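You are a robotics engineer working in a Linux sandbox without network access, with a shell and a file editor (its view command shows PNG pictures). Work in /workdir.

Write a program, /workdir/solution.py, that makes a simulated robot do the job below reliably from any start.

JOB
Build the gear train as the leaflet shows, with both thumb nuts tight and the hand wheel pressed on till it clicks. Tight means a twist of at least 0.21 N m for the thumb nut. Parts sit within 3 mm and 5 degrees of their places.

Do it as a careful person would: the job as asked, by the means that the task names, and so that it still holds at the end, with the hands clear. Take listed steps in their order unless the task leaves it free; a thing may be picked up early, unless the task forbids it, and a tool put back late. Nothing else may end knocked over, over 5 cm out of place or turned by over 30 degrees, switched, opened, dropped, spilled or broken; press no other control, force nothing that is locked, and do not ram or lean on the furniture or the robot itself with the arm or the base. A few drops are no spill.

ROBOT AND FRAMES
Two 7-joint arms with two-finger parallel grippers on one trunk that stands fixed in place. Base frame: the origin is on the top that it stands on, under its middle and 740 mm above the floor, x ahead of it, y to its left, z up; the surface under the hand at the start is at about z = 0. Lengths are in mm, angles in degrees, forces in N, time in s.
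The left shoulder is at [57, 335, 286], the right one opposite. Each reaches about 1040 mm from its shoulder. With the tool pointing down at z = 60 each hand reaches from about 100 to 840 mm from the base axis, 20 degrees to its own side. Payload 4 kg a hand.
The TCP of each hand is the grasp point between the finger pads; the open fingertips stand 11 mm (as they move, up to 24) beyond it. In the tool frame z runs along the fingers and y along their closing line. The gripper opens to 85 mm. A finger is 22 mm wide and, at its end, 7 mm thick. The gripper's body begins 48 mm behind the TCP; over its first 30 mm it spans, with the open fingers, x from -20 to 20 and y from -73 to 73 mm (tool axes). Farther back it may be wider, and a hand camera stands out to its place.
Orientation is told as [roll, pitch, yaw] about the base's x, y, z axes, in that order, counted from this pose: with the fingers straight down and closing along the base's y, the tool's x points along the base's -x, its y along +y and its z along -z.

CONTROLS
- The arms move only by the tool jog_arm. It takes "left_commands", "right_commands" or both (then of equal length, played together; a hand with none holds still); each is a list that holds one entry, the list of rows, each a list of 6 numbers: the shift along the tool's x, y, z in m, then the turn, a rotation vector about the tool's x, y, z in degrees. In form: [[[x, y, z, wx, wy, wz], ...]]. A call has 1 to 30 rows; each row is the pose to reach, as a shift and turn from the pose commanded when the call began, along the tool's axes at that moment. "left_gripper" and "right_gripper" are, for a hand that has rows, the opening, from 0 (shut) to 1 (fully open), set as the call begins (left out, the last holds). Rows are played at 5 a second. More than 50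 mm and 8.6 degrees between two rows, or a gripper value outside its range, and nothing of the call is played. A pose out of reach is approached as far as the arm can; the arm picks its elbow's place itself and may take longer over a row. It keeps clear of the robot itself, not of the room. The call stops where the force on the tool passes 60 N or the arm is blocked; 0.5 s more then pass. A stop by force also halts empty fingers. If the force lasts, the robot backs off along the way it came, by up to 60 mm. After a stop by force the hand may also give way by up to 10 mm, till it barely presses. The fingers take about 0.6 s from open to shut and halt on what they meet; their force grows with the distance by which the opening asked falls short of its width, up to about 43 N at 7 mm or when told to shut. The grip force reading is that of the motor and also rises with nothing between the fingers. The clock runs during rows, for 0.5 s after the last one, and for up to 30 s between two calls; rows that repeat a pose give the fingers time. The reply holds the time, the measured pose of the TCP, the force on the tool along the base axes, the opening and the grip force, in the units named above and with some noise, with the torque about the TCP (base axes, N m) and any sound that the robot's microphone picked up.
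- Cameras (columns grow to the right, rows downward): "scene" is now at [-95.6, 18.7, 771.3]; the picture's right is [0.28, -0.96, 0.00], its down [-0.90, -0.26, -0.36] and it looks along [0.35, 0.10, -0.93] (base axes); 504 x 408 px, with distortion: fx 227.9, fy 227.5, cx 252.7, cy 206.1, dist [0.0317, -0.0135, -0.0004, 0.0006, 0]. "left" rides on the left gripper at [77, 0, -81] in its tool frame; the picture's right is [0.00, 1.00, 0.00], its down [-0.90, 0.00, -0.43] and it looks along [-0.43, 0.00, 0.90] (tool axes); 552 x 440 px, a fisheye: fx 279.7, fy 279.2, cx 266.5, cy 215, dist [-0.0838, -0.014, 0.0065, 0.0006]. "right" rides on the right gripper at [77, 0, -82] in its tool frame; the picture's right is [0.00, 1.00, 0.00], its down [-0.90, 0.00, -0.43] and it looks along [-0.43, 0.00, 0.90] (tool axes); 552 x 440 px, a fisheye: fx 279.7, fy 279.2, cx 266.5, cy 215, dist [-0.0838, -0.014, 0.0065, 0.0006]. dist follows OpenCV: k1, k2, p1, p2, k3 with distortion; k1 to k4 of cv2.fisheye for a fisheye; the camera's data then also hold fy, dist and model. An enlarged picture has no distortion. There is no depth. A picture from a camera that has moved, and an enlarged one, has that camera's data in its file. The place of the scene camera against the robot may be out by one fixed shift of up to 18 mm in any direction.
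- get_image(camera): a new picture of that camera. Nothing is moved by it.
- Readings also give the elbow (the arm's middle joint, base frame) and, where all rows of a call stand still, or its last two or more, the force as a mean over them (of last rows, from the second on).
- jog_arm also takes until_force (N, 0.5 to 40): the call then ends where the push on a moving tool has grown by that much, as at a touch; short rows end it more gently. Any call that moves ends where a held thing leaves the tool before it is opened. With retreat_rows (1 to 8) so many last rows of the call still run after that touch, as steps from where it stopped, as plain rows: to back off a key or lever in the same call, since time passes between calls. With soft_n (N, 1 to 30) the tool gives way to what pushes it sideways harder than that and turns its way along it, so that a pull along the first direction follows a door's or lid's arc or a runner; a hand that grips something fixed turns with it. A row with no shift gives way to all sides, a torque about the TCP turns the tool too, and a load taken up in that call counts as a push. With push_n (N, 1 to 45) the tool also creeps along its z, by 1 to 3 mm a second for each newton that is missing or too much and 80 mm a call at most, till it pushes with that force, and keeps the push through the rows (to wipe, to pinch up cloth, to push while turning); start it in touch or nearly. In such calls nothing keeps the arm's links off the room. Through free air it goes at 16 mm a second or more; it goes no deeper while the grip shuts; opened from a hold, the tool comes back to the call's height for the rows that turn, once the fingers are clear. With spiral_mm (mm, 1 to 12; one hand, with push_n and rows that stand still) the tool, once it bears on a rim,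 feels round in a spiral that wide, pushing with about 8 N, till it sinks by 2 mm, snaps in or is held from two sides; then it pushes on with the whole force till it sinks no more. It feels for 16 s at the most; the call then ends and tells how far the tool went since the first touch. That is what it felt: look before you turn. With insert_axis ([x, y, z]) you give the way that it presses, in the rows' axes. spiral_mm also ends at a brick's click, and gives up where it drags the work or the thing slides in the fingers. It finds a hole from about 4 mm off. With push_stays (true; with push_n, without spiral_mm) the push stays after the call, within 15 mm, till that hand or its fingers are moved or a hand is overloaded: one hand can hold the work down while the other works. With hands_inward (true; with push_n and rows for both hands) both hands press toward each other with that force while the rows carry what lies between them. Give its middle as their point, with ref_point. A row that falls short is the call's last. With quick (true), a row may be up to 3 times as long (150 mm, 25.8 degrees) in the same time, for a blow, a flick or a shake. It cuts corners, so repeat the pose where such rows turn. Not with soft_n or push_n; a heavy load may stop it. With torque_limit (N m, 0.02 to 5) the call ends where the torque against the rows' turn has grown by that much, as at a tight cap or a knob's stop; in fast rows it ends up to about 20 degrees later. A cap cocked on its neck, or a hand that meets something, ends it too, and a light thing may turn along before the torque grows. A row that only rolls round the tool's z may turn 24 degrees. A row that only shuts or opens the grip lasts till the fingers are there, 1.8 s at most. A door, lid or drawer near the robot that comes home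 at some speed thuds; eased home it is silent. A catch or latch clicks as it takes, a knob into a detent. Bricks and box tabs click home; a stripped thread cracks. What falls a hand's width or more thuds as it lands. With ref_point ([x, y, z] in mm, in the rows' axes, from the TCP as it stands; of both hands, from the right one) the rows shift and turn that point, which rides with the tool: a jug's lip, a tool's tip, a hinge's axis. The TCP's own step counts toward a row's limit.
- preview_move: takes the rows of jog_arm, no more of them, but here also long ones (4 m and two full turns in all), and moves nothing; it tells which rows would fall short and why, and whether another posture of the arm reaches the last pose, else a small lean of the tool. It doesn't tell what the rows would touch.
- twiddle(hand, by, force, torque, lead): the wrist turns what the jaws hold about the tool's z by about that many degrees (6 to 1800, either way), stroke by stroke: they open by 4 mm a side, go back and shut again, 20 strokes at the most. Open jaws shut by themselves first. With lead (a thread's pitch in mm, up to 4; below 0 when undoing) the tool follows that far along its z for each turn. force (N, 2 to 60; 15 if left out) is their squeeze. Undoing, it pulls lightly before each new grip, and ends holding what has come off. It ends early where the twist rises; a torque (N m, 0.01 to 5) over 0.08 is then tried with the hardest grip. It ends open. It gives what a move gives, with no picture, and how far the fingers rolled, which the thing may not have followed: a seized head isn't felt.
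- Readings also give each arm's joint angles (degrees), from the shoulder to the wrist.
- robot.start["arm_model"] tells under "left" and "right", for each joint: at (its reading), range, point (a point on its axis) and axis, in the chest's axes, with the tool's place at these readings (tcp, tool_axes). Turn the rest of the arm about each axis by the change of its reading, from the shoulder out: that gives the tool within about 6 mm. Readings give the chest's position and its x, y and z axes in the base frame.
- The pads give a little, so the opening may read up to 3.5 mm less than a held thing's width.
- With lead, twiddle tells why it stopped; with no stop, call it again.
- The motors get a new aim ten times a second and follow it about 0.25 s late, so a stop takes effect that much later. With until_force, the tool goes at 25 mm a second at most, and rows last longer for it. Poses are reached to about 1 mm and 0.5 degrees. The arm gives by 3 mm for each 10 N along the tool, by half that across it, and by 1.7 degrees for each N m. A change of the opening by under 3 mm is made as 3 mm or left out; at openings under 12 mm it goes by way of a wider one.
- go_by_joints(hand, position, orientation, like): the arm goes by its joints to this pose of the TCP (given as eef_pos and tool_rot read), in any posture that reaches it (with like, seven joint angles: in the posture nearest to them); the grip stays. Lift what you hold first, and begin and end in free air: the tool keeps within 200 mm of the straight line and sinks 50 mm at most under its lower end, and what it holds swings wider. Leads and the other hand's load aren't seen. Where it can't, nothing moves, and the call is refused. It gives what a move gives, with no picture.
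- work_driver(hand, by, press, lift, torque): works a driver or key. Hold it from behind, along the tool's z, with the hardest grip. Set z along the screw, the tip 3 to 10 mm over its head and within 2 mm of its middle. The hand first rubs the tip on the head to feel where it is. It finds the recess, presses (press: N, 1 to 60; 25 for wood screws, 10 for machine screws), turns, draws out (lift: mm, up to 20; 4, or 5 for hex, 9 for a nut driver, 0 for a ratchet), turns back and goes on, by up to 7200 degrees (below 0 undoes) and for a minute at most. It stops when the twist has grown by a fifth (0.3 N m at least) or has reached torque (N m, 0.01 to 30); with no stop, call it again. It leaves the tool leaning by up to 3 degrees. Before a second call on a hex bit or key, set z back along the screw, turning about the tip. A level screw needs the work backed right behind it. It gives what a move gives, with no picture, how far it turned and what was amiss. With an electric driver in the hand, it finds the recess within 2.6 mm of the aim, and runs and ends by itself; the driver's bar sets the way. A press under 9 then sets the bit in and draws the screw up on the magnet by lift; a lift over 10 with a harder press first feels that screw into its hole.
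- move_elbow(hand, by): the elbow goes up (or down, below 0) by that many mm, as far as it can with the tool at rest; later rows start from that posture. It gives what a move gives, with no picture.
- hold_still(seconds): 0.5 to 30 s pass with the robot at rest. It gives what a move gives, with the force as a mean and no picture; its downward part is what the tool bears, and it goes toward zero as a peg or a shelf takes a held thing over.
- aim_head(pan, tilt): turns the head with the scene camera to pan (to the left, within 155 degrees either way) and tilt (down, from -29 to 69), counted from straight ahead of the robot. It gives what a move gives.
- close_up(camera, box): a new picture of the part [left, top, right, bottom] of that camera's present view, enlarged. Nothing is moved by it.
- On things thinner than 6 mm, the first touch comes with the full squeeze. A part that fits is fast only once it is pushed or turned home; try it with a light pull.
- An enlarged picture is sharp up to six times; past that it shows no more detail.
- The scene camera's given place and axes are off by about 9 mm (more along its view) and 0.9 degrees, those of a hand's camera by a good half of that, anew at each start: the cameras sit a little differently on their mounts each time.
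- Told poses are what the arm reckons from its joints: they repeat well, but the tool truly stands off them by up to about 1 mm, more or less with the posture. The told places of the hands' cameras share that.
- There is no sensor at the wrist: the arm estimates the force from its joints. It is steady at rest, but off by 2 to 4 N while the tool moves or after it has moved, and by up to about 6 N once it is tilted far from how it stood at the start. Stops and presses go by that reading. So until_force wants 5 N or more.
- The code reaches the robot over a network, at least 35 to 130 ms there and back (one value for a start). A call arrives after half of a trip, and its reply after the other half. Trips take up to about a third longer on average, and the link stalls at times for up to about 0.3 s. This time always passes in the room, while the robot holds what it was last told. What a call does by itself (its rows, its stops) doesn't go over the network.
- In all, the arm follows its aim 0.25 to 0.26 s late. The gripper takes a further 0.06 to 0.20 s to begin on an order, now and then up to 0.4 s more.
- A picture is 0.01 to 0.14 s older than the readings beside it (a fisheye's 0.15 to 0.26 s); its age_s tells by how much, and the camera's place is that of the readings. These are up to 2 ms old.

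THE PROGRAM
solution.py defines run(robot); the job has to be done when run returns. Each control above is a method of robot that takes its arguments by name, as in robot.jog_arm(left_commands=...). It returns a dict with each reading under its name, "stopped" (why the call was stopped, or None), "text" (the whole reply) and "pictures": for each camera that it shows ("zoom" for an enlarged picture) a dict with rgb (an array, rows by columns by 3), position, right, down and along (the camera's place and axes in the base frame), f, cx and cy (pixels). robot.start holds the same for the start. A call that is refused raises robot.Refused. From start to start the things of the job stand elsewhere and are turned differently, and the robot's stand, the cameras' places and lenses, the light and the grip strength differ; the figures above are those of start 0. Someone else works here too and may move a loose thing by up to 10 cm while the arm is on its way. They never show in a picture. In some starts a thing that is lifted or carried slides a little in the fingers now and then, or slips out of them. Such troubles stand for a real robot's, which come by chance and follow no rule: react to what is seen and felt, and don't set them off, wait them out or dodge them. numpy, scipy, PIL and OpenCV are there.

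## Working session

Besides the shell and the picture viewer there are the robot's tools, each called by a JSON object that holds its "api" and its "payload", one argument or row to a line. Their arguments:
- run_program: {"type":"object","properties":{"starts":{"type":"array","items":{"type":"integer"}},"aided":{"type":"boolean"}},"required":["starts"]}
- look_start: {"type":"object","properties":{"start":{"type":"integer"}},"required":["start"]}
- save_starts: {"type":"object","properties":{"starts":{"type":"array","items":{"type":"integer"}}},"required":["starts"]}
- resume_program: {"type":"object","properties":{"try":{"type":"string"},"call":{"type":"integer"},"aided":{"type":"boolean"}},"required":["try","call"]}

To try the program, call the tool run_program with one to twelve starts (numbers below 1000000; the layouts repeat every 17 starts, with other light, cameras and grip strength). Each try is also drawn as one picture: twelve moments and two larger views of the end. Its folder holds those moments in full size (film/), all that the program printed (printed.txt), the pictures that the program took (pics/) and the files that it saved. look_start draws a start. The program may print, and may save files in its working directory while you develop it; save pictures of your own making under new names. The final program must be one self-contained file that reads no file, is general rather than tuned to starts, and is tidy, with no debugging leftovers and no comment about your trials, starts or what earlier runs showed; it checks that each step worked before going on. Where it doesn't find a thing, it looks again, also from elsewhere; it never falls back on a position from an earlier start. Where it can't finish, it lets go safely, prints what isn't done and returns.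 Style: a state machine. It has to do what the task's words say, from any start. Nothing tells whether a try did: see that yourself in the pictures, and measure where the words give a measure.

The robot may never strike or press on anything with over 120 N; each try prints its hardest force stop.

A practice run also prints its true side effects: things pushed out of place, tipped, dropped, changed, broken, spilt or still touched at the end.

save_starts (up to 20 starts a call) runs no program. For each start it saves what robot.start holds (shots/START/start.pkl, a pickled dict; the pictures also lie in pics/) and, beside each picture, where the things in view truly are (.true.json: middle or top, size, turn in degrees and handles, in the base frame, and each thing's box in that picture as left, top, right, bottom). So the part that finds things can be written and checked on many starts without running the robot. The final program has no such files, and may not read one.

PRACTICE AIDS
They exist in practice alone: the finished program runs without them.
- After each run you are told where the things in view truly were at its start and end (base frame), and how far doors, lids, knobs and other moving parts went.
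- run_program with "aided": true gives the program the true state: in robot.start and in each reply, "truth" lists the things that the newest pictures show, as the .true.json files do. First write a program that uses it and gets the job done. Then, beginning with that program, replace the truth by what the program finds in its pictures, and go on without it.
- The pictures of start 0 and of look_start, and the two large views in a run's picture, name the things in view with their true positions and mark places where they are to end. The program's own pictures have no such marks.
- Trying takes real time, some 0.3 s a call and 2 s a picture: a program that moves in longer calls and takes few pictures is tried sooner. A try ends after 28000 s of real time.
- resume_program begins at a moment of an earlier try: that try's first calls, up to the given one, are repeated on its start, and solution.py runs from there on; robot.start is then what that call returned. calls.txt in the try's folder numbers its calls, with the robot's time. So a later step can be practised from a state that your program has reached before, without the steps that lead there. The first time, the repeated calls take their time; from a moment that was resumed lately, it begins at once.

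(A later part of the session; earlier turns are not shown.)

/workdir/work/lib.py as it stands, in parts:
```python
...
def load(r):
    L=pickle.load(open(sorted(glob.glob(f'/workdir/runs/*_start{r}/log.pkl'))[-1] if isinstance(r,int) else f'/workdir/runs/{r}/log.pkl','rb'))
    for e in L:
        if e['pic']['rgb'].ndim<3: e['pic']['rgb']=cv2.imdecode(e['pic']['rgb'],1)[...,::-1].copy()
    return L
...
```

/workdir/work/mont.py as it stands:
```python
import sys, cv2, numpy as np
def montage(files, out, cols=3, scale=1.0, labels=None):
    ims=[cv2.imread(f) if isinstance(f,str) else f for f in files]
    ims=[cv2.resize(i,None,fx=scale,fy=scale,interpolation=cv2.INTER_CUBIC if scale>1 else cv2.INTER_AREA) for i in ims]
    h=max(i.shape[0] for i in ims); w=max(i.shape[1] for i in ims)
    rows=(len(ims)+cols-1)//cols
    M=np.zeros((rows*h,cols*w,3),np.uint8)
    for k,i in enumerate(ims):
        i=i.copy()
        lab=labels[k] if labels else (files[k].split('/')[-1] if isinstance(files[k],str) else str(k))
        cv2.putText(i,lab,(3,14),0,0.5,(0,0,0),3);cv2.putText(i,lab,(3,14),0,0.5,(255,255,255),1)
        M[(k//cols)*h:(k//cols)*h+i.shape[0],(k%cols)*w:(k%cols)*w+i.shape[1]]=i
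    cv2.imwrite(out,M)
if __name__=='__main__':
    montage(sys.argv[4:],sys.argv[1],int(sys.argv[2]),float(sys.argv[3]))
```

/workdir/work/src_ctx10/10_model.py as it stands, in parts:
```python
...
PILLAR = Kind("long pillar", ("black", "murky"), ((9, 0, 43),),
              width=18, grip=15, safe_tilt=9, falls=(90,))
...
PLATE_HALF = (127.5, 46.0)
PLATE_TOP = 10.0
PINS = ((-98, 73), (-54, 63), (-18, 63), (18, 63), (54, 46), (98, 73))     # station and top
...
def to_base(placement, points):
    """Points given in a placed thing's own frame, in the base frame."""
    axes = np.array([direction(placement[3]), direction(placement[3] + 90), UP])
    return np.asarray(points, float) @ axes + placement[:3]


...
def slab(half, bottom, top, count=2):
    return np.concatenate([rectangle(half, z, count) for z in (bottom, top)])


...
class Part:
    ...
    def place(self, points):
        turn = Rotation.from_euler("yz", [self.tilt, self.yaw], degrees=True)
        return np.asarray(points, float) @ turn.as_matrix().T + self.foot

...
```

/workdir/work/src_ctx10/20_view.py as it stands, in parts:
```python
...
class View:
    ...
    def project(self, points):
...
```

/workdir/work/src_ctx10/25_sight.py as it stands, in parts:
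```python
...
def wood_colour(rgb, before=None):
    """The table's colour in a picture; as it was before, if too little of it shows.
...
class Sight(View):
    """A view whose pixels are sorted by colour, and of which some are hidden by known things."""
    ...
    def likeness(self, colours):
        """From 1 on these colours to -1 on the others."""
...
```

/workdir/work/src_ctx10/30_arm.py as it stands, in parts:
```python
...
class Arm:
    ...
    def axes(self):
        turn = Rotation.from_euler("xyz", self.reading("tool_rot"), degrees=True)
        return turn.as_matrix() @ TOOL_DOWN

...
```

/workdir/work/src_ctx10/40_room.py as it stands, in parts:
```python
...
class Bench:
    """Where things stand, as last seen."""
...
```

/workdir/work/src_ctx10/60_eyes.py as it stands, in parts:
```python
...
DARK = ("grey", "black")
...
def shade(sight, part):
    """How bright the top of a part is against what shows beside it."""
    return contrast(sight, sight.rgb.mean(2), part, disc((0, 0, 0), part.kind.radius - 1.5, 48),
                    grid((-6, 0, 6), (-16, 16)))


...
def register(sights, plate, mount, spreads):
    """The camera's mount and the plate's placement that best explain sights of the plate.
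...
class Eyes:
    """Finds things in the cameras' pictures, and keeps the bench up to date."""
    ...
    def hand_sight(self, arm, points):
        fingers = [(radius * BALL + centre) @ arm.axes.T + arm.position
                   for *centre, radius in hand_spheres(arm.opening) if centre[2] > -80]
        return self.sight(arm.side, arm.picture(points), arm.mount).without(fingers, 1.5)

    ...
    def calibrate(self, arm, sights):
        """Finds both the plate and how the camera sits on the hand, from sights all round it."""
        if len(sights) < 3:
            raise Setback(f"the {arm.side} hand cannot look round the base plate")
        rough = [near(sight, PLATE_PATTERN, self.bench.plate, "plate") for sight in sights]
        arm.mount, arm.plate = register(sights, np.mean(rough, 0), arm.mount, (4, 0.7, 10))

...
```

{"api": "run_program", "payload": {
  "starts": [252,253,254,255,256,257,258,259,260,261,262,263]
}}

```text
start 252: the program ran to its end; ended at 1029 s after 449 calls; force stops 0; side effects: none; picture: runs/040_start252/film.png
truly, at the start (base frame, mm): red gear middle [148.0, 284.0, 20.0], turned 40.0 degrees; yellow gear middle [565.0, 216.0, 20.0], turned 8.0 degrees; green gear middle [451.0, 285.0, 15.0], turned -26.0 degrees; short spacer middle [467.0, 170.0, 5.0], turned -113.0 degrees; blue pinion middle [77.0, 104.0, 32.0], turned -127.0 degrees; long pillar middle [205.0, 167.0, 21.0], turned -168.0 degrees; long pillar middle [105.0, -154.0, 21.0], turned -116.0 degrees; bearing bridge middle [361.0, 64.0, 19.0], turned -135.0 degrees; thumb nut middle [126.0, 176.0, 8.0], turned -88.0 degrees; thumb nut middle [268.0, 229.0, 8.0], turned 89.0 degrees; hand wheel middle [269.0, -77.0, 11.0], turned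 170.0 degrees; leaflet middle [494.0, -91.0, 133.0], turned -134.0 degrees
truly, at the end (base frame, mm): red gear middle [339.0, 162.0, 32.0], turned -2.0 degrees; yellow gear middle [314.0, 137.0, 32.0], turned 69.0 degrees; green gear middle [288.0, 111.0, 37.0], turned 35.0 degrees; short spacer middle [288.0, 111.0, 17.0], turned -100.0 degrees; blue pinion middle [262.0, 85.0, 44.0], turned -172.0 degrees; long pillar middle [370.0, 193.0, 31.0], turned 160.0 degrees; long pillar middle [231.0, 54.0, 31.0], turned -160.0 degrees; bearing bridge middle [302.0, 124.0, 56.0], turned -135.0 degrees; thumb nut middle [231.0, 54.0, 66.0], turned -143.0 degrees; thumb nut middle [370.0, 193.0, 66.0], turned 60.0 degrees; hand wheel middle [262.0, 85.0, 77.0], turned 170.0 degrees; filament spool middle [283.0, -735.0, 33.0], turned 45.0 degrees
truly, parts that move: cordless heat gun power switch turns from -12 (shut) to 12 (open) degrees: -12 at the start, -12 to -12 on the way, -12 at the end

start 253: the program ran to its end; ended at 1034 s after 429 calls; force stops 0; side effects: none; picture: runs/040_start253/film.png
truly, at the start (base frame, mm): red gear middle [486.0, 225.0, 20.0], turned -88.0 degrees; yellow gear middle [237.0, 183.0, 20.0], turned 30.0 degrees; green gear middle [599.0, 300.0, 15.0], turned -91.0 degrees; short spacer middle [296.0, 254.0, 5.0], turned -107.0 degrees; blue pinion middle [66.0, -150.0, 32.0], turned -94.0 degrees; long pillar middle [270.0, -132.0, 21.0], turned -97.0 degrees; long pillar middle [181.0, 141.0, 21.0], turned -37.0 degrees; bearing bridge middle [361.0, 64.0, 19.0], turned -135.0 degrees; thumb nut middle [250.0, -74.0, 8.0], turned 78.0 degrees; thumb nut middle [113.0, 32.0, 8.0], turned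 52.0 degrees; hand wheel middle [372.0, -14.0, 11.0], turned -2.0 degrees; leaflet middle [501.0, -77.0, 133.0], turned -135.0 degrees; cordless heat gun power switch middle [694.0, -314.0, 195.0], turned to -12.0 degrees (shut -12.0, open 12.0)
truly, at the end (base frame, mm): red gear middle [339.0, 162.0, 32.0], turned -24.0 degrees; yellow gear middle [313.0, 137.0, 32.0], turned 0.0 degrees; green gear middle [288.0, 111.0, 37.0], turned -49.0 degrees; short spacer middle [288.0, 111.0, 17.0], turned -137.0 degrees; blue pinion middle [263.0, 85.0, 44.0], turned -144.0 degrees; long pillar middle [231.0, 54.0, 31.0], turned 172.0 degrees; long pillar middle [370.0, 193.0, 31.0], turned -67.0 degrees; bearing bridge middle [300.0, 124.0, 56.0], turned -135.0 degrees; thumb nut middle [370.0, 193.0, 66.0], turned 65.0 degrees; thumb nut middle [231.0, 54.0, 66.0], turned 32.0 degrees; hand wheel middle [263.0, 85.0, 77.0], turned -65.0 degrees; filament spool middle [283.0, -735.0, 33.0], turned 45.0 degrees
truly, parts that move: cordless heat gun power switch turns from -12 (shut) to 12 (open) degrees: -12 at the start, -12 to -12 on the way, -12 at the end

start 254: the program ran to its end; ended at 771 s after 544 calls; force stops 0; side effects: none; picture: runs/040_start254/film.png
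truly, at the start (base frame, mm): red gear middle [636.0, 251.0, 20.0], turned -102.0 degrees; yellow gear middle [438.0, 333.0, 20.0], turned -88.0 degrees; green gear middle [499.0, 444.0, 15.0], turned 156.0 degrees; short spacer middle [290.0, 376.0, 5.0], turned 7.0 degrees; blue pinion middle [84.0, 133.0, 32.0], turned -97.0 degrees; long pillar middle [481.0, 156.0, 21.0], turned -33.0 degrees; long pillar middle [187.0, -160.0, 21.0], turned 135.0 degrees; bearing bridge middle [361.0, 134.0, 19.0], turned -135.0 degrees; thumb nut middle [177.0, 253.0, 8.0], turned 148.0 degrees; thumb nut middle [235.0, -35.0, 8.0], turned 49.0 degrees; hand wheel middle [56.0, -108.0, 11.0], turned 80.0 degrees; leaflet middle [485.0, -27.0, 133.0], turned -136.0 degrees; cordless heat gun power switch middle [694.0, -243.0, 195.0], turned to -12.0 degrees (shut -12.0, open 12.0)
truly, at the end (base frame, mm): red gear middle [339.0, 233.0, 32.0], turned -56.0 degrees; yellow gear middle [313.0, 207.0, 32.0], turned -43.0 degrees; green gear middle [288.0, 182.0, 37.0], turned -175.0 degrees; short spacer middle [288.0, 182.0, 17.0], turned 31.0 degrees; blue pinion middle [262.0, 156.0, 44.0], turned -144.0 degrees; long pillar middle [369.0, 264.0, 31.0], turned -109.0 degrees; long pillar middle [231.0, 125.0, 31.0], turned 72.0 degrees; bearing bridge middle [361.0, 134.0, 19.0], turned -135.0 degrees; thumb nut middle [177.0, 253.0, 8.0], turned 148.0 degrees; thumb nut middle [235.0, -35.0, 8.0], turned 49.0 degrees; hand wheel middle [56.0, -108.0, 11.0], turned 80.0 degrees; filament spool middle [283.0, -665.0, 33.0], turned 45.0 degrees
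truly, parts that move: cordless heat gun power switch turns from -12 (shut) to 12 (open) degrees: -12 at the start, -12 to -12 on the way, -12 at the end
long pillar: it is not on its pin
long pillar: it is nowhere to be seen
Not done: long pillar, bearing bridge, thumb nut, thumb nut, hand wheel

start 255: the program ran to its end; ended at 1157 s after 519 calls; force stops 0; side effects: none; picture: runs/040_start255/film.png
truly, at the start (base frame, mm): red gear middle [150.0, 290.0, 20.0], turned -40.0 degrees; yellow gear middle [336.0, 273.0, 20.0], turned 40.0 degrees; green gear middle [461.0, 193.0, 15.0], turned 94.0 degrees; short spacer middle [235.0, 225.0, 5.0], turned -158.0 degrees; blue pinion middle [39.0, 121.0, 32.0], turned 21.0 degrees; long pillar middle [133.0, 128.0, 21.0], turned 23.0 degrees; long pillar middle [148.0, -214.0, 21.0], turned 141.0 degrees; bearing bridge middle [290.0, 64.0, 19.0], turned -135.0 degrees; thumb nut middle [170.0, -124.0, 8.0], turned -27.0 degrees; thumb nut middle [14.0, -239.0, 8.0], turned -17.0 degrees; hand wheel middle [216.0, -77.0, 11.0], turned -32.0 degrees; leaflet middle [492.0, -13.0, 133.0], turned -136.0 degrees; cordless heat gun power switch middle [623.0, -314.0, 195.0], turned to -12.0 degrees (shut -12.0, open 12.0); cordless heat gun middle [605.0, -355.0, 99.0], turned -115.0 degrees; pliers middle [741.0, -104.0, 18.0], turned 45.0 degrees
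truly, at the end (base frame, mm): red gear middle [268.0, 162.0, 32.0], turned -89.0 degrees; yellow gear middle [243.0, 137.0, 32.0], turned -81.0 degrees; green gear middle [217.0, 111.0, 37.0], turned 78.0 degrees; short spacer middle [217.0, 111.0, 17.0], turned 116.0 degrees; blue pinion middle [192.0, 86.0, 44.0], turned -38.0 degrees; long pillar middle [300.0, 193.0, 31.0], turned -67.0 degrees; long pillar middle [160.0, 55.0, 31.0], turned 67.0 degrees; bearing bridge middle [231.0, 124.0, 56.0], turned -135.0 degrees; thumb nut middle [299.0, 193.0, 66.0], turned 101.0 degrees; thumb nut middle [161.0, 54.0, 66.0], turned 37.0 degrees; hand wheel middle [192.0, 86.0, 77.0], turned -107.0 degrees; filament spool middle [212.0, -735.0, 33.0], turned 45.0 degrees; build plate middle [404.0, -588.0, 20.0], turned 45.0 degrees
truly, parts that move: cordless heat gun power switch turns from -12 (shut) to 12 (open) degrees: -12 at the start, -12 to -12 on the way, -12 at the end
yellow gear: the right arm was stopped in row 6 (right hand): the held thing left the tool

start 256: the program ran to its end; ended at 1095 s after 482 calls; force stops 0; side effects: none; picture: runs/040_start256/film.png
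truly, at the start (base frame, mm): red gear middle [496.0, 290.0, 20.0], turned -148.0 degrees; yellow gear middle [187.0, 225.0, 20.0], turned 69.0 degrees; green gear middle [424.0, 358.0, 15.0], turned 123.0 degrees; short spacer middle [582.0, 302.0, 5.0], turned 52.0 degrees; blue pinion middle [376.0, -7.0, 32.0], turned -30.0 degrees; long pillar middle [167.0, -178.0, 21.0], turned 56.0 degrees; long pillar middle [135.0, 141.0, 21.0], turned -15.0 degrees; bearing bridge middle [361.0, 64.0, 19.0], turned -135.0 degrees; thumb nut middle [217.0, -140.0, 8.0], turned 106.0 degrees; thumb nut middle [42.0, 65.0, 8.0], turned -146.0 degrees; hand wheel middle [262.0, -93.0, 11.0], turned -70.0 degrees; leaflet middle [504.0, -63.0, 133.0], turned -135.0 degrees
truly, at the end (base frame, mm): red gear middle [339.0, 162.0, 32.0], turned -59.0 degrees; yellow gear middle [313.0, 137.0, 32.0], turned 38.0 degrees; green gear middle [288.0, 111.0, 37.0], turned 170.0 degrees; short spacer middle [288.0, 111.0, 17.0], turned 97.0 degrees; blue pinion middle [262.0, 86.0, 44.0], turned -80.0 degrees; long pillar middle [231.0, 54.0, 31.0], turned 5.0 degrees; bearing bridge middle [301.0, 124.0, 56.0], turned -135.0 degrees; thumb nut middle [231.0, 54.0, 66.0], turned 44.0 degrees; thumb nut middle [370.0, 193.0, 66.0], turned 160.0 degrees; hand wheel middle [262.0, 86.0, 77.0], turned -114.0 degrees; filament spool middle [283.0, -735.0, 33.0], turned 45.0 degrees

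start 257: the program ran to its end; ended at 1090 s after 484 calls; force stops 0; side effects: none; picture: runs/040_start257/film.png
truly, at the start (base frame, mm): red gear middle [514.0, 227.0, 20.0], turned -25.0 degrees; yellow gear middle [401.0, 408.0, 20.0], turned -168.0 degrees; green gear middle [157.0, 196.0, 15.0], turned -157.0 degrees; short spacer middle [314.0, 353.0, 5.0], turned 136.0 degrees; blue pinion middle [245.0, 154.0, 32.0], turned 101.0 degrees; long pillar middle [89.0, -19.0, 21.0], turned -178.0 degrees; long pillar middle [113.0, 118.0, 21.0], turned 18.0 degrees; bearing bridge middle [325.0, 28.0, 19.0], turned -135.0 degrees; thumb nut middle [212.0, -99.0, 8.0], turned 50.0 degrees; thumb nut middle [308.0, -58.0, 8.0], turned -179.0 degrees; hand wheel middle [171.0, -191.0, 11.0], turned 143.0 degrees; leaflet middle [465.0, -104.0, 133.0], turned -133.0 degrees
truly, at the end (base frame, mm): red gear middle [304.0, 127.0, 32.0], turned 22.0 degrees; yellow gear middle [278.0, 101.0, 32.0], turned 55.0 degrees; green gear middle [252.0, 76.0, 37.0], turned 165.0 degrees; short spacer middle [253.0, 76.0, 17.0], turned 91.0 degrees; blue pinion middle [227.0, 50.0, 44.0], turned 76.0 degrees; long pillar middle [196.0, 19.0, 31.0], turned 116.0 degrees; long pillar middle [335.0, 158.0, 31.0], turned -25.0 degrees; bearing bridge middle [265.0, 87.0, 56.0], turned -135.0 degrees; thumb nut middle [196.0, 19.0, 66.0], turned -9.0 degrees; thumb nut middle [334.0, 158.0, 66.0], turned 107.0 degrees; hand wheel middle [227.0, 50.0, 77.0], turned 84.0 degrees; filament spool middle [247.0, -771.0, 33.0], turned 45.0 degrees; build plate middle [439.0, -623.0, 20.0], turned 45.0 degrees
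truly, parts that move: cordless heat gun power switch turns from -12 (shut) to 12 (open) degrees: -12 at the start, -12 to -12 on the way, -12 at the end

start 258: the program ran to its end; ended at 1165 s after 564 calls; force stops 0; side effects: none; picture: runs/040_start258/film.png
truly, at the start (base frame, mm): red gear middle [330.0, 368.0, 20.0], turned -55.0 degrees; yellow gear middle [243.0, 577.0, 20.0], turned -163.0 degrees; green gear middle [227.0, 460.0, 15.0], turned -154.0 degrees; short spacer middle [138.0, 327.0, 5.0], turned -103.0 degrees; blue pinion middle [373.0, 96.0, 32.0], turned -89.0 degrees; long pillar middle [354.0, 305.0, 21.0], turned -85.0 degrees; long pillar middle [357.0, 140.0, 21.0], turned -163.0 degrees; bearing bridge middle [310.0, 200.0, 19.0], turned -90.0 degrees; thumb nut middle [48.0, 201.0, 8.0], turned -26.0 degrees; thumb nut middle [322.0, 5.0, 8.0], turned -163.0 degrees; hand wheel middle [171.0, -153.0, 11.0], turned -86.0 degrees; leaflet middle [510.0, 215.0, 133.0], turned -89.0 degrees
truly, at the end (base frame, mm): red gear middle [225.0, 254.0, 32.0], turned -39.0 degrees; yellow gear middle [225.0, 218.0, 32.0], turned 91.0 degrees; green gear middle [225.0, 182.0, 37.0], turned 86.0 degrees; short spacer middle [225.0, 182.0, 17.0], turned 46.0 degrees; blue pinion middle [225.0, 146.0, 44.0], turned -135.0 degrees; long pillar middle [225.0, 299.0, 31.0], turned -175.0 degrees; long pillar middle [225.0, 102.0, 31.0], turned 108.0 degrees; bearing bridge middle [225.0, 200.0, 56.0], turned -90.0 degrees; thumb nut middle [225.0, 298.0, 66.0], turned -142.0 degrees; thumb nut middle [225.0, 102.0, 66.0], turned -124.0 degrees; hand wheel middle [225.0, 146.0, 77.0], turned -101.0 degrees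; stepper driver middle [104.0, -770.0, 16.0], turned -90.0 degrees; fan bridge middle [222.0, -805.0, 24.0], turned -90.0 degrees; stepper driver middle [156.0, -795.0, 16.0], turned 90.0 degrees; stepper driver middle [104.0, -820.0, 16.0], turned 90.0 degrees; stepper driver middle [156.0, -845.0, 16.0], turned -90.0 degrees
truly, parts that move: cordless heat gun power switch turns from -12 (shut) to 12 (open) degrees: -12 at the start, -12 to -12 on the way, -12 at the end

start 259: the program ran to its end; ended at 1008 s after 429 calls; force stops 0; side effects: none; picture: runs/040_start259/film.png
truly, at the start (base frame, mm): red gear middle [162.0, -274.0, 20.0], turned -42.0 degrees; yellow gear middle [89.0, 84.0, 20.0], turned -88.0 degrees; green gear middle [197.0, -17.0, 15.0], turned 115.0 degrees; short spacer middle [26.0, -138.0, 5.0], turned 18.0 degrees; blue pinion middle [181.0, -183.0, 32.0], turned -146.0 degrees; long pillar middle [518.0, -190.0, 21.0], turned -30.0 degrees; long pillar middle [342.0, -377.0, 21.0], turned 58.0 degrees; bearing bridge middle [361.0, -134.0, 19.0], turned -45.0 degrees; thumb nut middle [451.0, -156.0, 8.0], turned -128.0 degrees; thumb nut middle [411.0, -451.0, 8.0], turned 109.0 degrees; hand wheel middle [579.0, -322.0, 11.0], turned 166.0 degrees; leaflet middle [501.0, 6.0, 133.0], turned -45.0 degrees; cordless heat gun power switch middle [738.0, 199.0, 195.0], turned to -12.0 degrees (shut -12.0, open 12.0)
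truly, at the end (base frame, mm): red gear middle [262.0, -156.0, 32.0], turned -71.0 degrees; yellow gear middle [287.0, -182.0, 32.0], turned 147.0 degrees; green gear middle [313.0, -207.0, 37.0], turned 145.0 degrees; short spacer middle [313.0, -207.0, 17.0], turned 65.0 degrees; blue pinion middle [339.0, -233.0, 44.0], turned -118.0 degrees; long pillar middle [370.0, -264.0, 31.0], turned 45.0 degrees; long pillar middle [232.0, -125.0, 31.0], turned -154.0 degrees; bearing bridge middle [301.0, -195.0, 56.0], turned -45.0 degrees; thumb nut middle [231.0, -125.0, 66.0], turned -179.0 degrees; thumb nut middle [370.0, -264.0, 66.0], turned 83.0 degrees; hand wheel middle [339.0, -233.0, 77.0], turned 120.0 degrees
truly, parts that move: cordless heat gun power switch turns from -12 (shut) to 12 (open) degrees: -12 at the start, -12 to -12 on the way, -12 at the end

start 260: the program ran to its end; ended at 1035 s after 436 calls; force stops 0; side effects: none; picture: runs/040_start260/film.png
truly, at the start (base frame, mm): red gear middle [225.0, 259.0, 20.0], turned 138.0 degrees; yellow gear middle [111.0, 8.0, 20.0], turned -75.0 degrees; green gear middle [180.0, 93.0, 15.0], turned 11.0 degrees; short spacer middle [188.0, -6.0, 5.0], turned 22.0 degrees; blue pinion middle [494.0, -470.0, 32.0], turned 149.0 degrees; long pillar middle [461.0, -84.0, 21.0], turned 92.0 degrees; long pillar middle [526.0, -210.0, 21.0], turned -161.0 degrees; bearing bridge middle [361.0, -64.0, 19.0], turned -45.0 degrees; thumb nut middle [497.0, -135.0, 8.0], turned 6.0 degrees; thumb nut middle [289.0, -270.0, 8.0], turned -140.0 degrees; hand wheel middle [246.0, -221.0, 11.0], turned 92.0 degrees; leaflet middle [540.0, 28.0, 133.0], turned -44.0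 degrees; cordless heat gun power switch middle [738.0, 270.0, 195.0], turned to -12.0 degrees (shut -12.0, open 12.0); cordless heat gun middle [779.0, 251.0, 99.0], turned -25.0 degrees; pliers middle [528.0, 388.0, 18.0], turned 135.0 degrees
truly, at the end (base frame, mm): red gear middle [262.0, -85.0, 32.0], turned -156.0 degrees; yellow gear middle [288.0, -111.0, 32.0], turned -146.0 degrees; green gear middle [313.0, -137.0, 37.0], turned -100.0 degrees; short spacer middle [313.0, -136.0, 17.0], turned 37.0 degrees; blue pinion middle [339.0, -162.0, 44.0], turned 120.0 degrees; long pillar middle [231.0, -55.0, 31.0], turned 162.0 degrees; long pillar middle [370.0, -193.0, 31.0], turned 138.0 degrees; bearing bridge middle [300.0, -123.0, 56.0], turned -45.0 degrees; thumb nut middle [370.0, -193.0, 66.0], turned 58.0 degrees; thumb nut middle [231.0, -54.0, 66.0], turned -125.0 degrees; hand wheel middle [339.0, -162.0, 77.0], turned 122.0 degrees
truly, parts that move: cordless heat gun power switch turns from -12 (shut) to 12 (open) degrees: -12 at the start, -12 to -12 on the way, -12 at the end

start 261: the program ran to its end; ended at 1051 s after 446 calls; force stops 0; side effects: none; picture: runs/040_start261/film.png
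truly, at the start (base frame, mm): red gear middle [170.0, 12.0, 20.0], turned -139.0 degrees; yellow gear middle [136.0, 109.0, 20.0], turned -8.0 degrees; green gear middle [112.0, -138.0, 15.0], turned 133.0 degrees; short spacer middle [295.0, 3.0, 5.0], turned 40.0 degrees; blue pinion middle [419.0, -112.0, 32.0], turned 53.0 degrees; long pillar middle [287.0, -352.0, 21.0], turned 14.0 degrees; long pillar middle [502.0, -244.0, 21.0], turned 163.0 degrees; bearing bridge middle [361.0, -134.0, 19.0], turned -45.0 degrees; thumb nut middle [376.0, -324.0, 8.0], turned -39.0 degrees; thumb nut middle [198.0, -261.0, 8.0], turned -158.0 degrees; hand wheel middle [445.0, -514.0, 11.0], turned 26.0 degrees; leaflet middle [501.0, 6.0, 133.0], turned -45.0 degrees; cordless heat gun power switch middle [738.0, 199.0, 195.0], turned to -12.0 degrees (shut -12.0, open 12.0); cordless heat gun middle [779.0, 180.0, 99.0], turned -25.0 degrees
truly, at the end (base frame, mm): red gear middle [262.0, -157.0, 32.0], turned -111.0 degrees; yellow gear middle [288.0, -181.0, 32.0], turned -127.0 degrees; green gear middle [313.0, -207.0, 37.0], turned -171.0 degrees; short spacer middle [313.0, -208.0, 17.0], turned 102.0 degrees; blue pinion middle [339.0, -233.0, 44.0], turned 82.0 degrees; long pillar middle [231.0, -125.0, 31.0], turned 54.0 degrees; long pillar middle [370.0, -264.0, 31.0], turned 104.0 degrees; bearing bridge middle [301.0, -194.0, 56.0], turned -45.0 degrees; thumb nut middle [370.0, -264.0, 66.0], turned -24.0 degrees; thumb nut middle [231.0, -125.0, 66.0], turned -139.0 degrees; hand wheel middle [339.0, -233.0, 77.0], turned 11.0 degrees
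truly, parts that move: cordless heat gun power switch turns from -12 (shut) to 12 (open) degrees: -12 at the start, -12 to -12 on the way, -12 at the end

start 262: the program ran to its end; ended at 1030 s after 441 calls; force stops 0; side effects: none; picture: runs/040_start262/film.png
truly, at the start (base frame, mm): red gear middle [462.0, 255.0, 20.0], turned -41.0 degrees; yellow gear middle [167.0, 189.0, 20.0], turned -60.0 degrees; green gear middle [321.0, 301.0, 15.0], turned -167.0 degrees; short spacer middle [576.0, 302.0, 5.0], turned -73.0 degrees; blue pinion middle [2.0, -109.0, 32.0], turned -71.0 degrees; long pillar middle [227.0, -84.0, 21.0], turned 13.0 degrees; long pillar middle [381.0, 2.0, 21.0], turned -177.0 degrees; bearing bridge middle [361.0, 64.0, 19.0], turned -135.0 degrees; thumb nut middle [233.0, 228.0, 8.0], turned -50.0 degrees; thumb nut middle [111.0, 112.0, 8.0], turned -78.0 degrees; hand wheel middle [209.0, -179.0, 11.0], turned -114.0 degrees; leaflet middle [508.0, -68.0, 133.0], turned -134.0 degrees; cordless heat gun power switch middle [694.0, -314.0, 195.0], turned to -12.0 degrees (shut -12.0, open 12.0); cordless heat gun middle [675.0, -355.0, 99.0], turned -115.0 degrees
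truly, at the end (base frame, mm): red gear middle [339.0, 162.0, 32.0], turned 20.0 degrees; yellow gear middle [314.0, 136.0, 32.0], turned -83.0 degrees; green gear middle [288.0, 111.0, 37.0], turned 153.0 degrees; short spacer middle [288.0, 111.0, 17.0], turned -9.0 degrees; long pillar middle [231.0, 54.0, 31.0], turned -47.0 degrees; long pillar middle [370.0, 193.0, 31.0], turned -132.0 degrees; bearing bridge middle [300.0, 123.0, 56.0], turned -135.0 degrees; thumb nut middle [370.0, 193.0, 66.0], turned -80.0 degrees; thumb nut middle [231.0, 54.0, 66.0], turned -137.0 degrees; hand wheel middle [262.0, 86.0, 77.0], turned -174.0 degrees; filament spool middle [283.0, -735.0, 33.0], turned 45.0 degrees
truly, parts that move: cordless heat gun power switch turns from -12 (shut) to 12 (open) degrees: -12 at the start, -12 to -12 on the way, -12 at the end

start 263: the program ran to its end; ended at 1075 s after 458 calls; force stops 0; side effects: none; picture: runs/040_start263/film.png
truly, at the start (base frame, mm): red gear middle [467.0, 246.0, 20.0], turned -90.0 degrees; yellow gear middle [352.0, 276.0, 20.0], turned 71.0 degrees; green gear middle [164.0, 104.0, 15.0], turned 132.0 degrees; short spacer middle [649.0, 197.0, 5.0], turned 16.0 degrees; blue pinion middle [208.0, 150.0, 32.0], turned -31.0 degrees; long pillar middle [26.0, -81.0, 21.0], turned 120.0 degrees; long pillar middle [131.0, 26.0, 21.0], turned -67.0 degrees; bearing bridge middle [361.0, 64.0, 19.0], turned -135.0 degrees; thumb nut middle [241.0, -138.0, 8.0], turned -116.0 degrees; thumb nut middle [290.0, -89.0, 8.0], turned -94.0 degrees; hand wheel middle [30.0, -206.0, 11.0], turned 131.0 degrees; leaflet middle [506.0, -79.0, 133.0], turned -136.0 degrees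; cordless heat gun power switch middle [694.0, -314.0, 195.0], turned to -12.0 degrees (shut -12.0, open 12.0)
truly, at the end (base frame, mm): red gear middle [339.0, 162.0, 32.0], turned -33.0 degrees; yellow gear middle [314.0, 137.0, 32.0], turned 133.0 degrees; green gear middle [288.0, 111.0, 37.0], turned 123.0 degrees; short spacer middle [288.0, 111.0, 17.0], turned 54.0 degrees; blue pinion middle [262.0, 86.0, 44.0], turned -57.0 degrees; long pillar middle [232.0, 54.0, 31.0], turned 95.0 degrees; long pillar middle [370.0, 193.0, 31.0], turned -81.0 degrees; bearing bridge middle [301.0, 124.0, 56.0], turned -135.0 degrees; thumb nut middle [370.0, 193.0, 66.0], turned -100.0 degrees; thumb nut middle [231.0, 54.0, 66.0], turned -19.0 degrees; hand wheel middle [262.0, 86.0, 77.0], turned -155.0 degrees; filament spool middle [283.0, -735.0, 33.0], turned 45.0 degrees
truly, parts that move: cordless heat gun power switch turns from -12 (shut) to 12 (open) degrees: -12 at the start, -12 to -12 on the way, -12 at the end
```

```bash
cd /workdir; ls runs/040_start254 runs/040_start254/pics | head -120; grep -n "close_up\|twiddle" runs/040_start254/calls.txt | sed -n 30,60p | cut -c1-150
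```

```text
runs/040_start254:
calls.txt
film
film.png
pics
printed.txt
solution.py

runs/040_start254/pics:
000_left.json
000_left.png
000_right.json
000_right.png
000_scene.json
000_scene.png
012_scene.json
012_scene.png
013_zoom.json
013_zoom.png
014_zoom.json
014_zoom.png
024_zoom.json
024_zoom.png
028_zoom.json
028_zoom.png
033_zoom.json
033_zoom.png
037_zoom.json
037_zoom.png
042_zoom.json
042_zoom.png
057_zoom.json
057_zoom.png
061_zoom.json
061_zoom.png
066_zoom.json
066_zoom.png
070_zoom.json
070_zoom.png
075_zoom.json
075_zoom.png
087_zoom.json
087_zoom.png
088_zoom.json
088_zoom.png
089_zoom.json
089_zoom.png
090_zoom.json
090_zoom.png
091_zoom.json
091_zoom.png
092_zoom.json
092_zoom.png
093_zoom.json
093_zoom.png
094_zoom.json
094_zoom.png
104_zoom.json
104_zoom.png
109_zoom.json
109_zoom.png
126_zoom.json
126_zoom.png
132_zoom.json
132_zoom.png
137_zoom.json
137_zoom.png
153_zoom.json
153_zoom.png
159_zoom.json
159_zoom.png
164_zoom.json
164_zoom.png
183_zoom.json
183_zoom.png
187_zoom.json
187_zoom.png
201_zoom.json
201_zoom.png
207_zoom.json
207_zoom.png
211_zoom.json
211_zoom.png
225_zoom.json
225_zoom.png
241_zoom.json
241_zoom.png
245_zoom.json
245_zoom.png
259_zoom.json
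259_zoom.png
276_zoom.json
276_zoom.png
280_zoom.json
280_zoom.png
294_zoom.json
294_zoom.png
300_zoom.json
300_zoom.png
305_zoom.json
305_zoom.png
320_zoom.json
320_zoom.png
327_zoom.json
327_zoom.png
328_zoom.json
328_zoom.png
329_zoom.json
329_zoom.png
330_zoom.json
330_zoom.png
331_zoom.json
331_zoom.png
332_zoom.json
332_zoom.png
333_zoom.json
333_zoom.png
334_zoom.json
334_zoom.png
335_zoom.json
161:161 216.6 s close_up
173:173 234.7 s close_up
179:179 239.2 s close_up
183:183 244.8 s close_up
195:195 263.2 s close_up
210:210 284.3 s close_up
214:214 288.5 s close_up
227:227 306.7 s close_up
242:242 331.0 s close_up
246:246 336.2 s close_up
259:259 357.7 s close_up
265:265 363.5 s close_up
269:269 368.9 s close_up
283:283 395.4 s close_up
290:290 407.7 s close_up
291:291 408.0 s close_up
292:292 408.1 s close_up
293:293 408.3 s close_up
294:294 408.4 s close_up
295:295 408.5 s close_up
296:296 409.1 s close_up
297:297 409.2 s close_up
298:298 409.4 s close_up
299:299 409.5 s close_up
300:300 409.6 s close_up
301:301 409.8 s close_up
306:306 420.4 s close_up
311:311 425.9 s close_up
315:315 430.4 s close_up
319:319 434.6 s close_up
324:324 442.3 s close_up
```

```bash
cd /workdir/work && cat t_insp.py; cat fake.py; cat lib.py; cat show.py
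```

```text
from fake import *
from multiprocessing import Pool
def one(r):
    L=load(r); out=[]
    if 'snap' not in L[0]: return []
    for i,e in enumerate(L):
        if e['state']!='inspect': continue
        b,ey,s=replay(L,i); st=STEPS[e['step']]; arm=b.arms[e['cam']=='right']
        p=ey.part_on_pin(arm,st); pin=to_base(arm.plate,(st.station,0,0))
        T=[t for t in e['truth'] or [] if t['name']==st.kind.name and distance(t['centre'],pin)<5]
        tz=T[0]['centre'][2]-st.kind.height/2 if T else None
        sh=shade(s,Part(st.kind,to_base(arm.plate,(st.station,0,st.seat)),arm.plate[3])) if st.kind in SHADES else None
        out.append((r,i,st.kind.name,None if p is None else p.foot[2]-st.seat,None if tz is None else tz-st.seat,p and p.quality,sh))
    return out
if __name__=='__main__':
    runs=[f.split('/')[-2] for pat in sys.argv[1:] for f in sorted(glob.glob(f'/workdir/runs/{pat}*/log.pkl'))]
    with Pool(4) as p: R=sum(p.map(one,runs),[])
    for k in KINDS:
        g=[x for x in R if x[2]==k and x[3] is not None and x[4] is not None]
        e=np.array([x[3]-x[4] for x in g]); q=np.array([x[5] if x[6] is None else x[6] for x in g])
        print(k,len(g),'err',np.percentile(e,[0,10,50,90,100]),'q',np.percentile(q,[0,10,50,100]))
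    for x in R:
        if (x[3] is None)!=(x[4] is None) or x[3] is not None and abs(x[3]-x[4])>3: print(x)
from lib import *
import time
class FArm:
    def __init__(s,side): s.side=side; s.sign=1 if side=='left' else -1; s.mount=np.zeros(6); s.plate=None; s.shoulder=np.array([57,335*s.sign,286.]); s.e=None
    def reading(s,n): return s.e['read'][f'{s.side}_{n}']
    position=Arm.position; axes=Arm.axes; opening=Arm.opening
    def picture(s,points): return s.e['pic']
class FLink:
    def __init__(s,L):
        s.L=L; s.queue=[]
        class R: pass
        s.robot=R(); s.robot.start={'pictures':{c:[e for e in L if e['cam']==c and e['tag'] in('survey','cal')][0]['pic'] for c in('scene','left','right')}}
    def __call__(s,control,**k):
        if control=='get_image': return {'pictures':{'scene':s.L[0]['pic']}}
        if control=='close_up': return {'pictures':{'zoom':s.queue.pop(0)['pic']}}
def setup(r,cache=True):
    L=load(r); arms=[FArm('left'),FArm('right')]; b=Bench(arms); link=FLink(L); ey=Eyes(link,b)
    tag=lambda t:[e for e in L if e['tag']==t]
    f=f'/workdir/work/cache_{r}.pkl'
    def hs(e):
        a=arms[e['cam']=='right']; a.e=e; return ey.hand_sight(a,None)
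    if cache and os.path.exists(f):
        arms[0].mount,arms[0].plate,arms[1].mount,arms[1].plate,ey.mount,b.plate,b.leaflet=pickle.load(open(f,'rb')); ey.whole=View(L[0]['pic'],ey.mount)
        return L,b,ey,link,hs
    link.queue=tag('plate')+tag('leaflet'); ey.survey(0); b.first=(b.plate.copy(),b.leaflet.copy())
    for a in arms: ey.calibrate(a,[hs(e) for e in tag('cal') if e['cam']==a.side])
    link.queue=tag('plate')+tag('leaflet'); ey.anchor((arms[0].plate+arms[1].plate)/2)
    pickle.dump((arms[0].mount,arms[0].plate,arms[1].mount,arms[1].plate,ey.mount,b.plate,b.leaflet),open(f,'wb'))
    return L,b,ey,link,hs
def compare(parts,truth):
    out=[]; T=tparts(truth); used=set()
    for t in T:
        c=[p for p in parts if p.kind is t.kind and distance(p.foot,t.foot)<30]
        if not c: out.append('MISS '+t.kind.name+str(t.foot)); continue
        p=min(c,key=lambda p:distance(p.foot,t.foot)); used.add(id(p))
        out.append(f"{t.kind.name[:3] if t.kind is not PINION else 'pin'} {distance(p.foot,t.foot):.0f}/{p.quality*100:.0f}"+(f'T{p.tilt:.0f}' if p.tilt>1 else ''))
    out+=[f'FALSE {p.kind.name}{p.foot.round(0)} {p.quality:.2f} T{p.tilt:.0f}' for p in parts if id(p) not in used]
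    return ' '.join(out)
def crop(s,own,kind,centre,parts=(),half=45,size=200):
    p=s.project(centre); k=size/(2*half*s.scale(centre))
    M=np.array([[k,0,size/2-k*p[0]],[0,k,size/2-k*p[1]]]); W=lambda im,fl=cv2.INTER_CUBIC:cv2.warpAffine(im,M,(size,size),flags=fl)
    im=W(s.rgb[...,::-1].copy()); lk=W(np.float32(own.likeness(kind.colours)),cv2.INTER_LINEAR); hid=W(np.uint8(own.hidden),cv2.INTER_NEAREST)>0
    im[hid]=im[hid]*.6+np.array([90,0,90])
    cv2.drawContours(im,cv2.findContours(np.uint8(lk>0),cv2.RETR_LIST,cv2.CHAIN_APPROX_NONE)[0],-1,(255,255,0),1)
    for part,c in parts:
        for so in part.solids: cv2.polylines(im,[cv2.convexHull(np.int32(np.round(s.project(so)@M[:,:2].T+M[:,2])))],True,c,1)
    return im
def woods_before(L,i):
    if 'w' not in L[0]:
        w={}
        for e in L:
            c=e['cam']
            if c not in w: w[c]=wood_colour(e['pic']['rgb'])
            e['w']=dict(w); w[c]=wood_colour(e['pic']['rgb'],w[c])
    return dict(L[i]['w'])
def replay(L,i):
    e=L[i]; s=e['snap']; P=lambda t:Part(KINDS[t[0]],*t[1:])
    arms=[FArm('left'),FArm('right')]; b=Bench(arms,s['plate'],s['leaflet'],[P(t) for t in s['parts']],[P(t) for t in s['mounted']],measured=True)
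    for a,(m,p) in zip(arms,s['arms']): a.mount,a.plate,a.e,a.hand_length=m,p,e,309.5
    ey=Eyes.__new__(Eyes); ey.bench=b; ey.mount=s['mount']; ey.woods=woods_before(L,i)
    if e['cam']=='scene': sight=ey.sight('scene',e['pic'],ey.mount).without([x for a in arms for x in a.solids])
    else: sight=ey.hand_sight(arms[e['cam']=='right'],None)
    return b,ey,sight
for _n in 'solids pose azimuth wound wrist_turn in_range swing'.split(): setattr(FArm,_n,Arm.__dict__[_n])
import glob,pickle,sys,os
src=''.join(open(f).read() for f in sorted(glob.glob('/workdir/src/*.py')))
exec(compile(src,'solution_src','exec'))
sys.path.insert(0,'/workdir/work')
from mont import montage
np.set_printoptions(precision=2,suppress=True,linewidth=200)
KINDS={k.name:k for k in (RED,YELLOW,GREEN,SPACER,PINION,PILLAR,BRIDGE,NUT,WHEEL)}
def load(r):
    L=pickle.load(open(sorted(glob.glob(f'/workdir/runs/*_start{r}/log.pkl'))[-1] if isinstance(r,int) else f'/workdir/runs/{r}/log.pkl','rb'))
    for e in L:
        if e['pic']['rgb'].ndim<3: e['pic']['rgb']=cv2.imdecode(e['pic']['rgb'],1)[...,::-1].copy()
    return L
FULL=[54,57,61,62,64,66]; PART=[20,22,27,28]; SURV=[68,69,70,72,73,75,76,77,80,82,84]
def tparts(truth): return [Part(KINDS[t['name']],np.array([*t['centre'][:2],t['foot_top_z'][0]]),t['yaw'] if t['name']=='bearing bridge' else 0) for t in truth or [] if t['name'] in KINDS and t['tilt']<3]
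def tplate(L):
    t=[t for e in L[:8] for t in e['truth'] if t['name']=='bearing bridge'][0]
    return np.array([*(np.array([*t['centre'][:2],0])-85*direction(t['yaw']+90)),t['yaw']])
def tleaf(L):
    t=([t for e in L for t in e['truth'] or [] if t['name']=='leaflet']+[None])[0]
    if t is None: return np.full(4,np.nan)
    return np.array([*(np.array([*t['centre'][:2],0])-93.5*direction(t['yaw']+90)),t['yaw']])
import sys; sys.path.insert(0,'/workdir/work')
from lib import *
def show(run,idx,cols=3,scale=1.0,out='/workdir/work/m.png'):
    L=load(int(run) if run.isdigit() else run)
    montage([L[i]['pic']['rgb'][...,::-1].copy() for i in idx],out,cols,scale,[f"{i} {L[i]['tag']} {L[i]['kind']}" for i in idx])
if __name__=='__main__':
    show(sys.argv[1],[int(x) for x in sys.argv[4:]],int(sys.argv[2]),float(sys.argv[3]))
```

```bash
cd /workdir/work && python3 -c "
from lib import *
P='/workdir/runs/040_start254/pics/'
montage([cv2.imread(P+n+'_zoom.png') for n in ('294','320','327','201')],'m.png',2,1.0,['294','320','327','201'])
"; cat mont.py
```

```text
import sys, cv2, numpy as np
def montage(files, out, cols=3, scale=1.0, labels=None):
    ims=[cv2.imread(f) if isinstance(f,str) else f for f in files]
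    ims=[cv2.resize(i,None,fx=scale,fy=scale,interpolation=cv2.INTER_CUBIC if scale>1 else cv2.INTER_AREA) for i in ims]
    h=max(i.shape[0] for i in ims); w=max(i.shape[1] for i in ims)
    rows=(len(ims)+cols-1)//cols
    M=np.zeros((rows*h,cols*w,3),np.uint8)
    for k,i in enumerate(ims):
        i=i.copy()
        lab=labels[k] if labels else (files[k].split('/')[-1] if isinstance(files[k],str) else str(k))
        cv2.putText(i,lab,(3,14),0,0.5,(0,0,0),3);cv2.putText(i,lab,(3,14),0,0.5,(255,255,255),1)
        M[(k//cols)*h:(k//cols)*h+i.shape[0],(k%cols)*w:(k%cols)*w+i.shape[1]]=i
    cv2.imwrite(out,M)
if __name__=='__main__':
    montage(sys.argv[4:],sys.argv[1],int(sys.argv[2]),float(sys.argv[3]))
```

View /workdir/work/m.png

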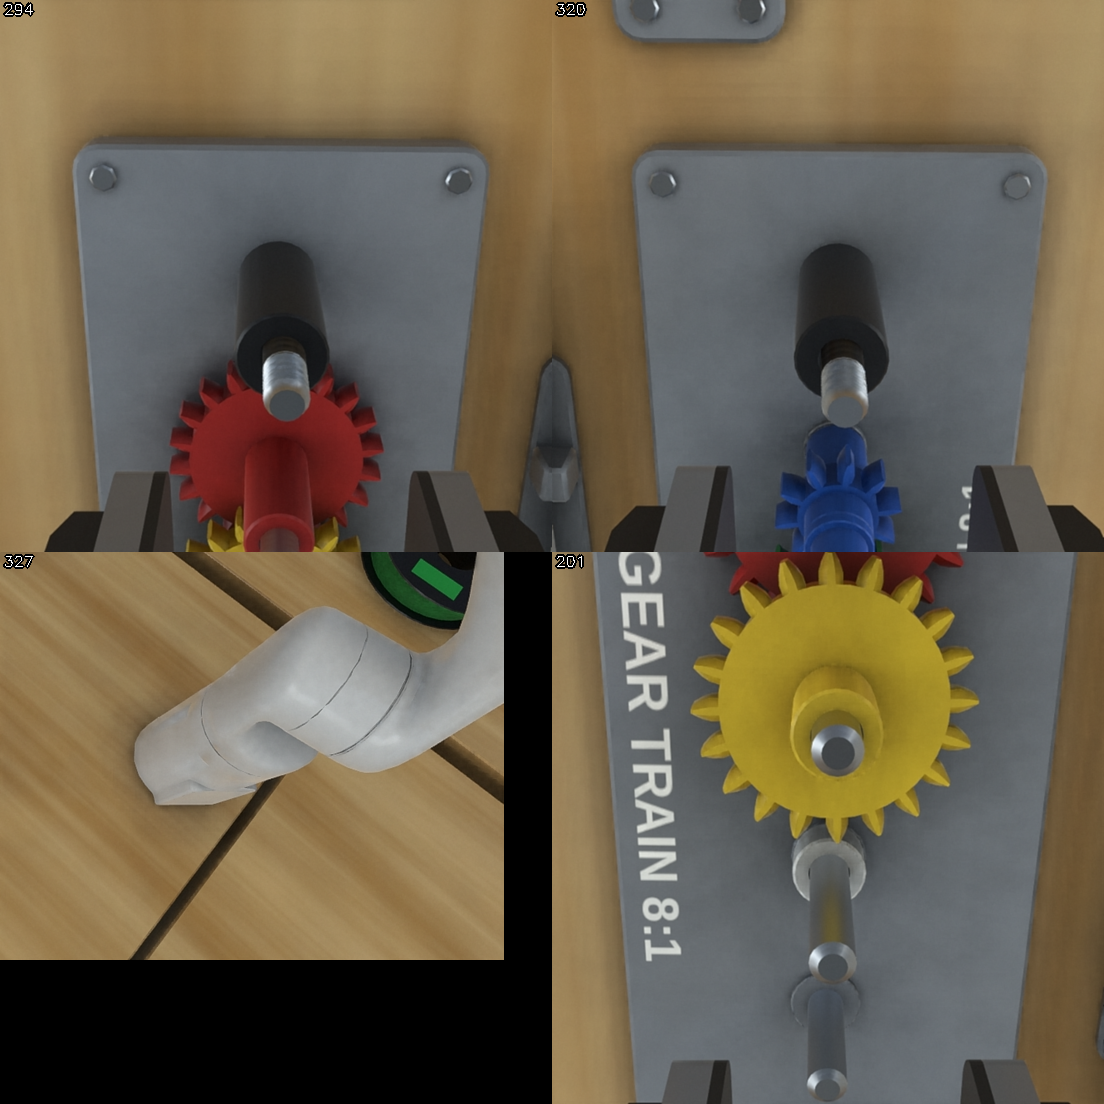

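```bash
cd /workdir/work && cat ../runs/040_start254/pics/320_zoom.json; ls t_*.py; cat > plain.py <<'EOF'
from fake import *
import json
def pic(run,n):
    f=glob.glob(f'/workdir/runs/{run}/pics/{n}*.json')[0] if '_' in n else glob.glob(f'/workdir/runs/{run}/pics/{n}_*.json')[0]
    d=json.load(open(f)); d['rgb']=cv2.imread(f[:-4]+'png')[...,::-1].copy()
    for k in('position','right','down','along'): d[k]=np.array(d[k],float)
    return d
EOF
python3 - <<'EOF'
from plain import *
r='040_start254'
for side,ns in (('left','024 028 033 037 042'),('right','057 061 066 070 075')):
    w=wood_colour(pic(r,'000_'+side)['rgb']); S=[]
    for n in ns.split():
        p=pic(r,n); w=wood_colour(p['rgb'],w); S.append(Sight(p,np.zeros(6),w))
    m,pl=register(S,np.array([300,194.5,0,-135.]),np.zeros(6),(4,.7,10)); print(side,m,pl)
    for n,st in(('294',-98),('320',98)):
        s=Sight(pic(r,n),m,w); part=Part(PILLAR,to_base(pl,(st,0,10)),pl[3]); print(n,shade(s,part),s.project(part.place((0,0,43))))
EOF
```

```text
{"position": [177.4, 70.0, 210.3], "right": [-0.7146, 0.6995, -0.0001], "down": [0.6349, 0.6486, 0.4197], "along": [0.2936, 0.2999, -0.9077], "f": 896.5, "cx": 266.3, "cy": 345.6, "age_s": 0.209}t_all.py
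t_appr.py
t_b.py
t_bend.py
t_bend2.py
t_blk.py
t_br.py
t_br2.py
t_c1.py
t_c2.py
t_c3.py
t_cal.py
t_case.py
t_conf.py
t_crop.py
t_crop2.py
t_drop.py
t_elb.py
t_exam.py
t_fix.py
t_g.py
t_g2.py
t_g3.py
t_g4.py
t_ghost.py
t_insp.py
t_inv.py
t_inv2.py
t_inv3.py
t_leaf.py
t_leaf2.py
t_lie.py
t_low.py
t_mc.py
t_n.py
t_plan.py
t_q.py
t_seat.py
t_seat2.py
t_seat3.py
t_sp.py
t_stock.py
t_tune.py
t_w.py
t_w2.py
t_why.py
t_wood.py
t_x.py
left [-3.5   0.53  5.58  0.12 -0.22 -0.48] [ 300.54  192.71    0.   -134.5 ]
294 0.45692563 [272.99 356.72]
320 0.5152447 [277.83 359.64]
right [  0.79  -0.37 -10.11   0.37  -0.27  -0.24] [ 300.99  194.      0.   -134.99]
294 0.7308024 [252.9  359.11]
320 0.88624233 [263.96 372.2 ]
```

```bash
cd /workdir/work && cat >> plain.py <<'EOF'
CAM=np.array([[0,1,0],[-0.9026,0,-0.4305],[-0.4305,0,0.9026]])
class PArm:
    def __init__(s,side): s.side=side; s.mount=np.zeros(6); s.plate=None; s.opening=85
    def at(s,p,opening=85):
        s.p=p; s.opening=opening; s.axes=np.array([p['right'],p['down'],p['along']]).T@CAM; s.position=p['position']-s.axes@(77,0,-81); return s
    def picture(s,points): return s.p
def eyes_of(r,plate):
    ey=Eyes.__new__(Eyes); ey.bench=Bench([],np.array(plate,float)); ey.woods={c:wood_colour(pic(r,'000_'+c)['rgb']) for c in('left','right','scene')}; return ey
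EOF
python3 - <<'EOF'
from plain import *
r='040_start254'; ey=eyes_of(r,[300,194.5,0,-135.]); ims=[]
for side,ns in (('left','024 028 033 037 042'),('right','057 061 066 070 075')):
    a=PArm(side); S=[ey.hand_sight(a.at(pic(r,n)),None) for n in ns.split()]
    ey.calibrate(a,S); m,pl=a.mount,a.plate; print(side,m,pl)
    for s in S:
        im=s.rgb[...,::-1].copy(); im[s.hidden]//=2
        cv2.drawContours(im,cv2.findContours(np.uint8(s.likeness(DARK)>0),cv2.RETR_LIST,cv2.CHAIN_APPROX_NONE)[0],-1,(255,255,0),1)
        cv2.polylines(im,[cv2.convexHull(np.int32(s.project(to_base(pl,slab(PLATE_HALF,4,PLATE_TOP)))))],True,(0,0,255),1)
        for st,top in PINS: cv2.circle(im,tuple(np.int32(s.project(to_base(pl,(st,0,top))))),2,(0,0,255),-1)
        ims.append(im)
    for n,st in(('294',-98),('320',98)):
        s=ey.hand_sight(a.at(pic(r,n),32),None); part=Part(PILLAR,to_base(pl,(st,0,10)),pl[3]); print(n,shade(s,part),s.project(part.place((0,0,43))),a.position)
montage(ims,'m.png',4,0.7)
EOF
sed -n 266,290p ../runs/040_start254/calls.txt
```

```text
left [-3.59  0.65  5.68  0.15 -0.17 -0.57] [ 300.52  192.69    0.   -134.38]
294 0.4628722 [271.59 356.76] [368.92 261.67 129.09]
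320 0.68818027 [276.45 359.37] [230.58 124.33 128.38]
right [  0.78  -0.39 -10.11   0.36  -0.26  -0.24] [ 300.99  194.      0.   -135.  ]
294 0.73074406 [252.98 359.16] [368.92 261.67 129.09]
320 0.8862703 [264.02 372.21] [230.58 124.33 128.38]
266 364.7 s jog_arm
267 367.8 s jog_arm
268 368.9 s hold_still
269 368.9 s close_up
270 370.1 s jog_arm
271 371.2 s jog_arm
272 374.0 s jog_arm
273 375.7 s jog_arm
274 377.4 s jog_arm
275 377.5 s preview_move
276 380.5 s jog_arm
277 381.4 s jog_arm
278 382.8 s jog_arm
279 391.4 s jog_arm
280 393.0 s jog_arm
281 394.3 s jog_arm
282 395.4 s hold_still
283 395.4 s close_up
284 397.7 s move_elbow
285 397.7 s preview_move
286 397.8 s preview_move
287 401.7 s jog_arm
288 405.5 s jog_arm
289 407.7 s move_elbow
290 407.7 s close_up
```

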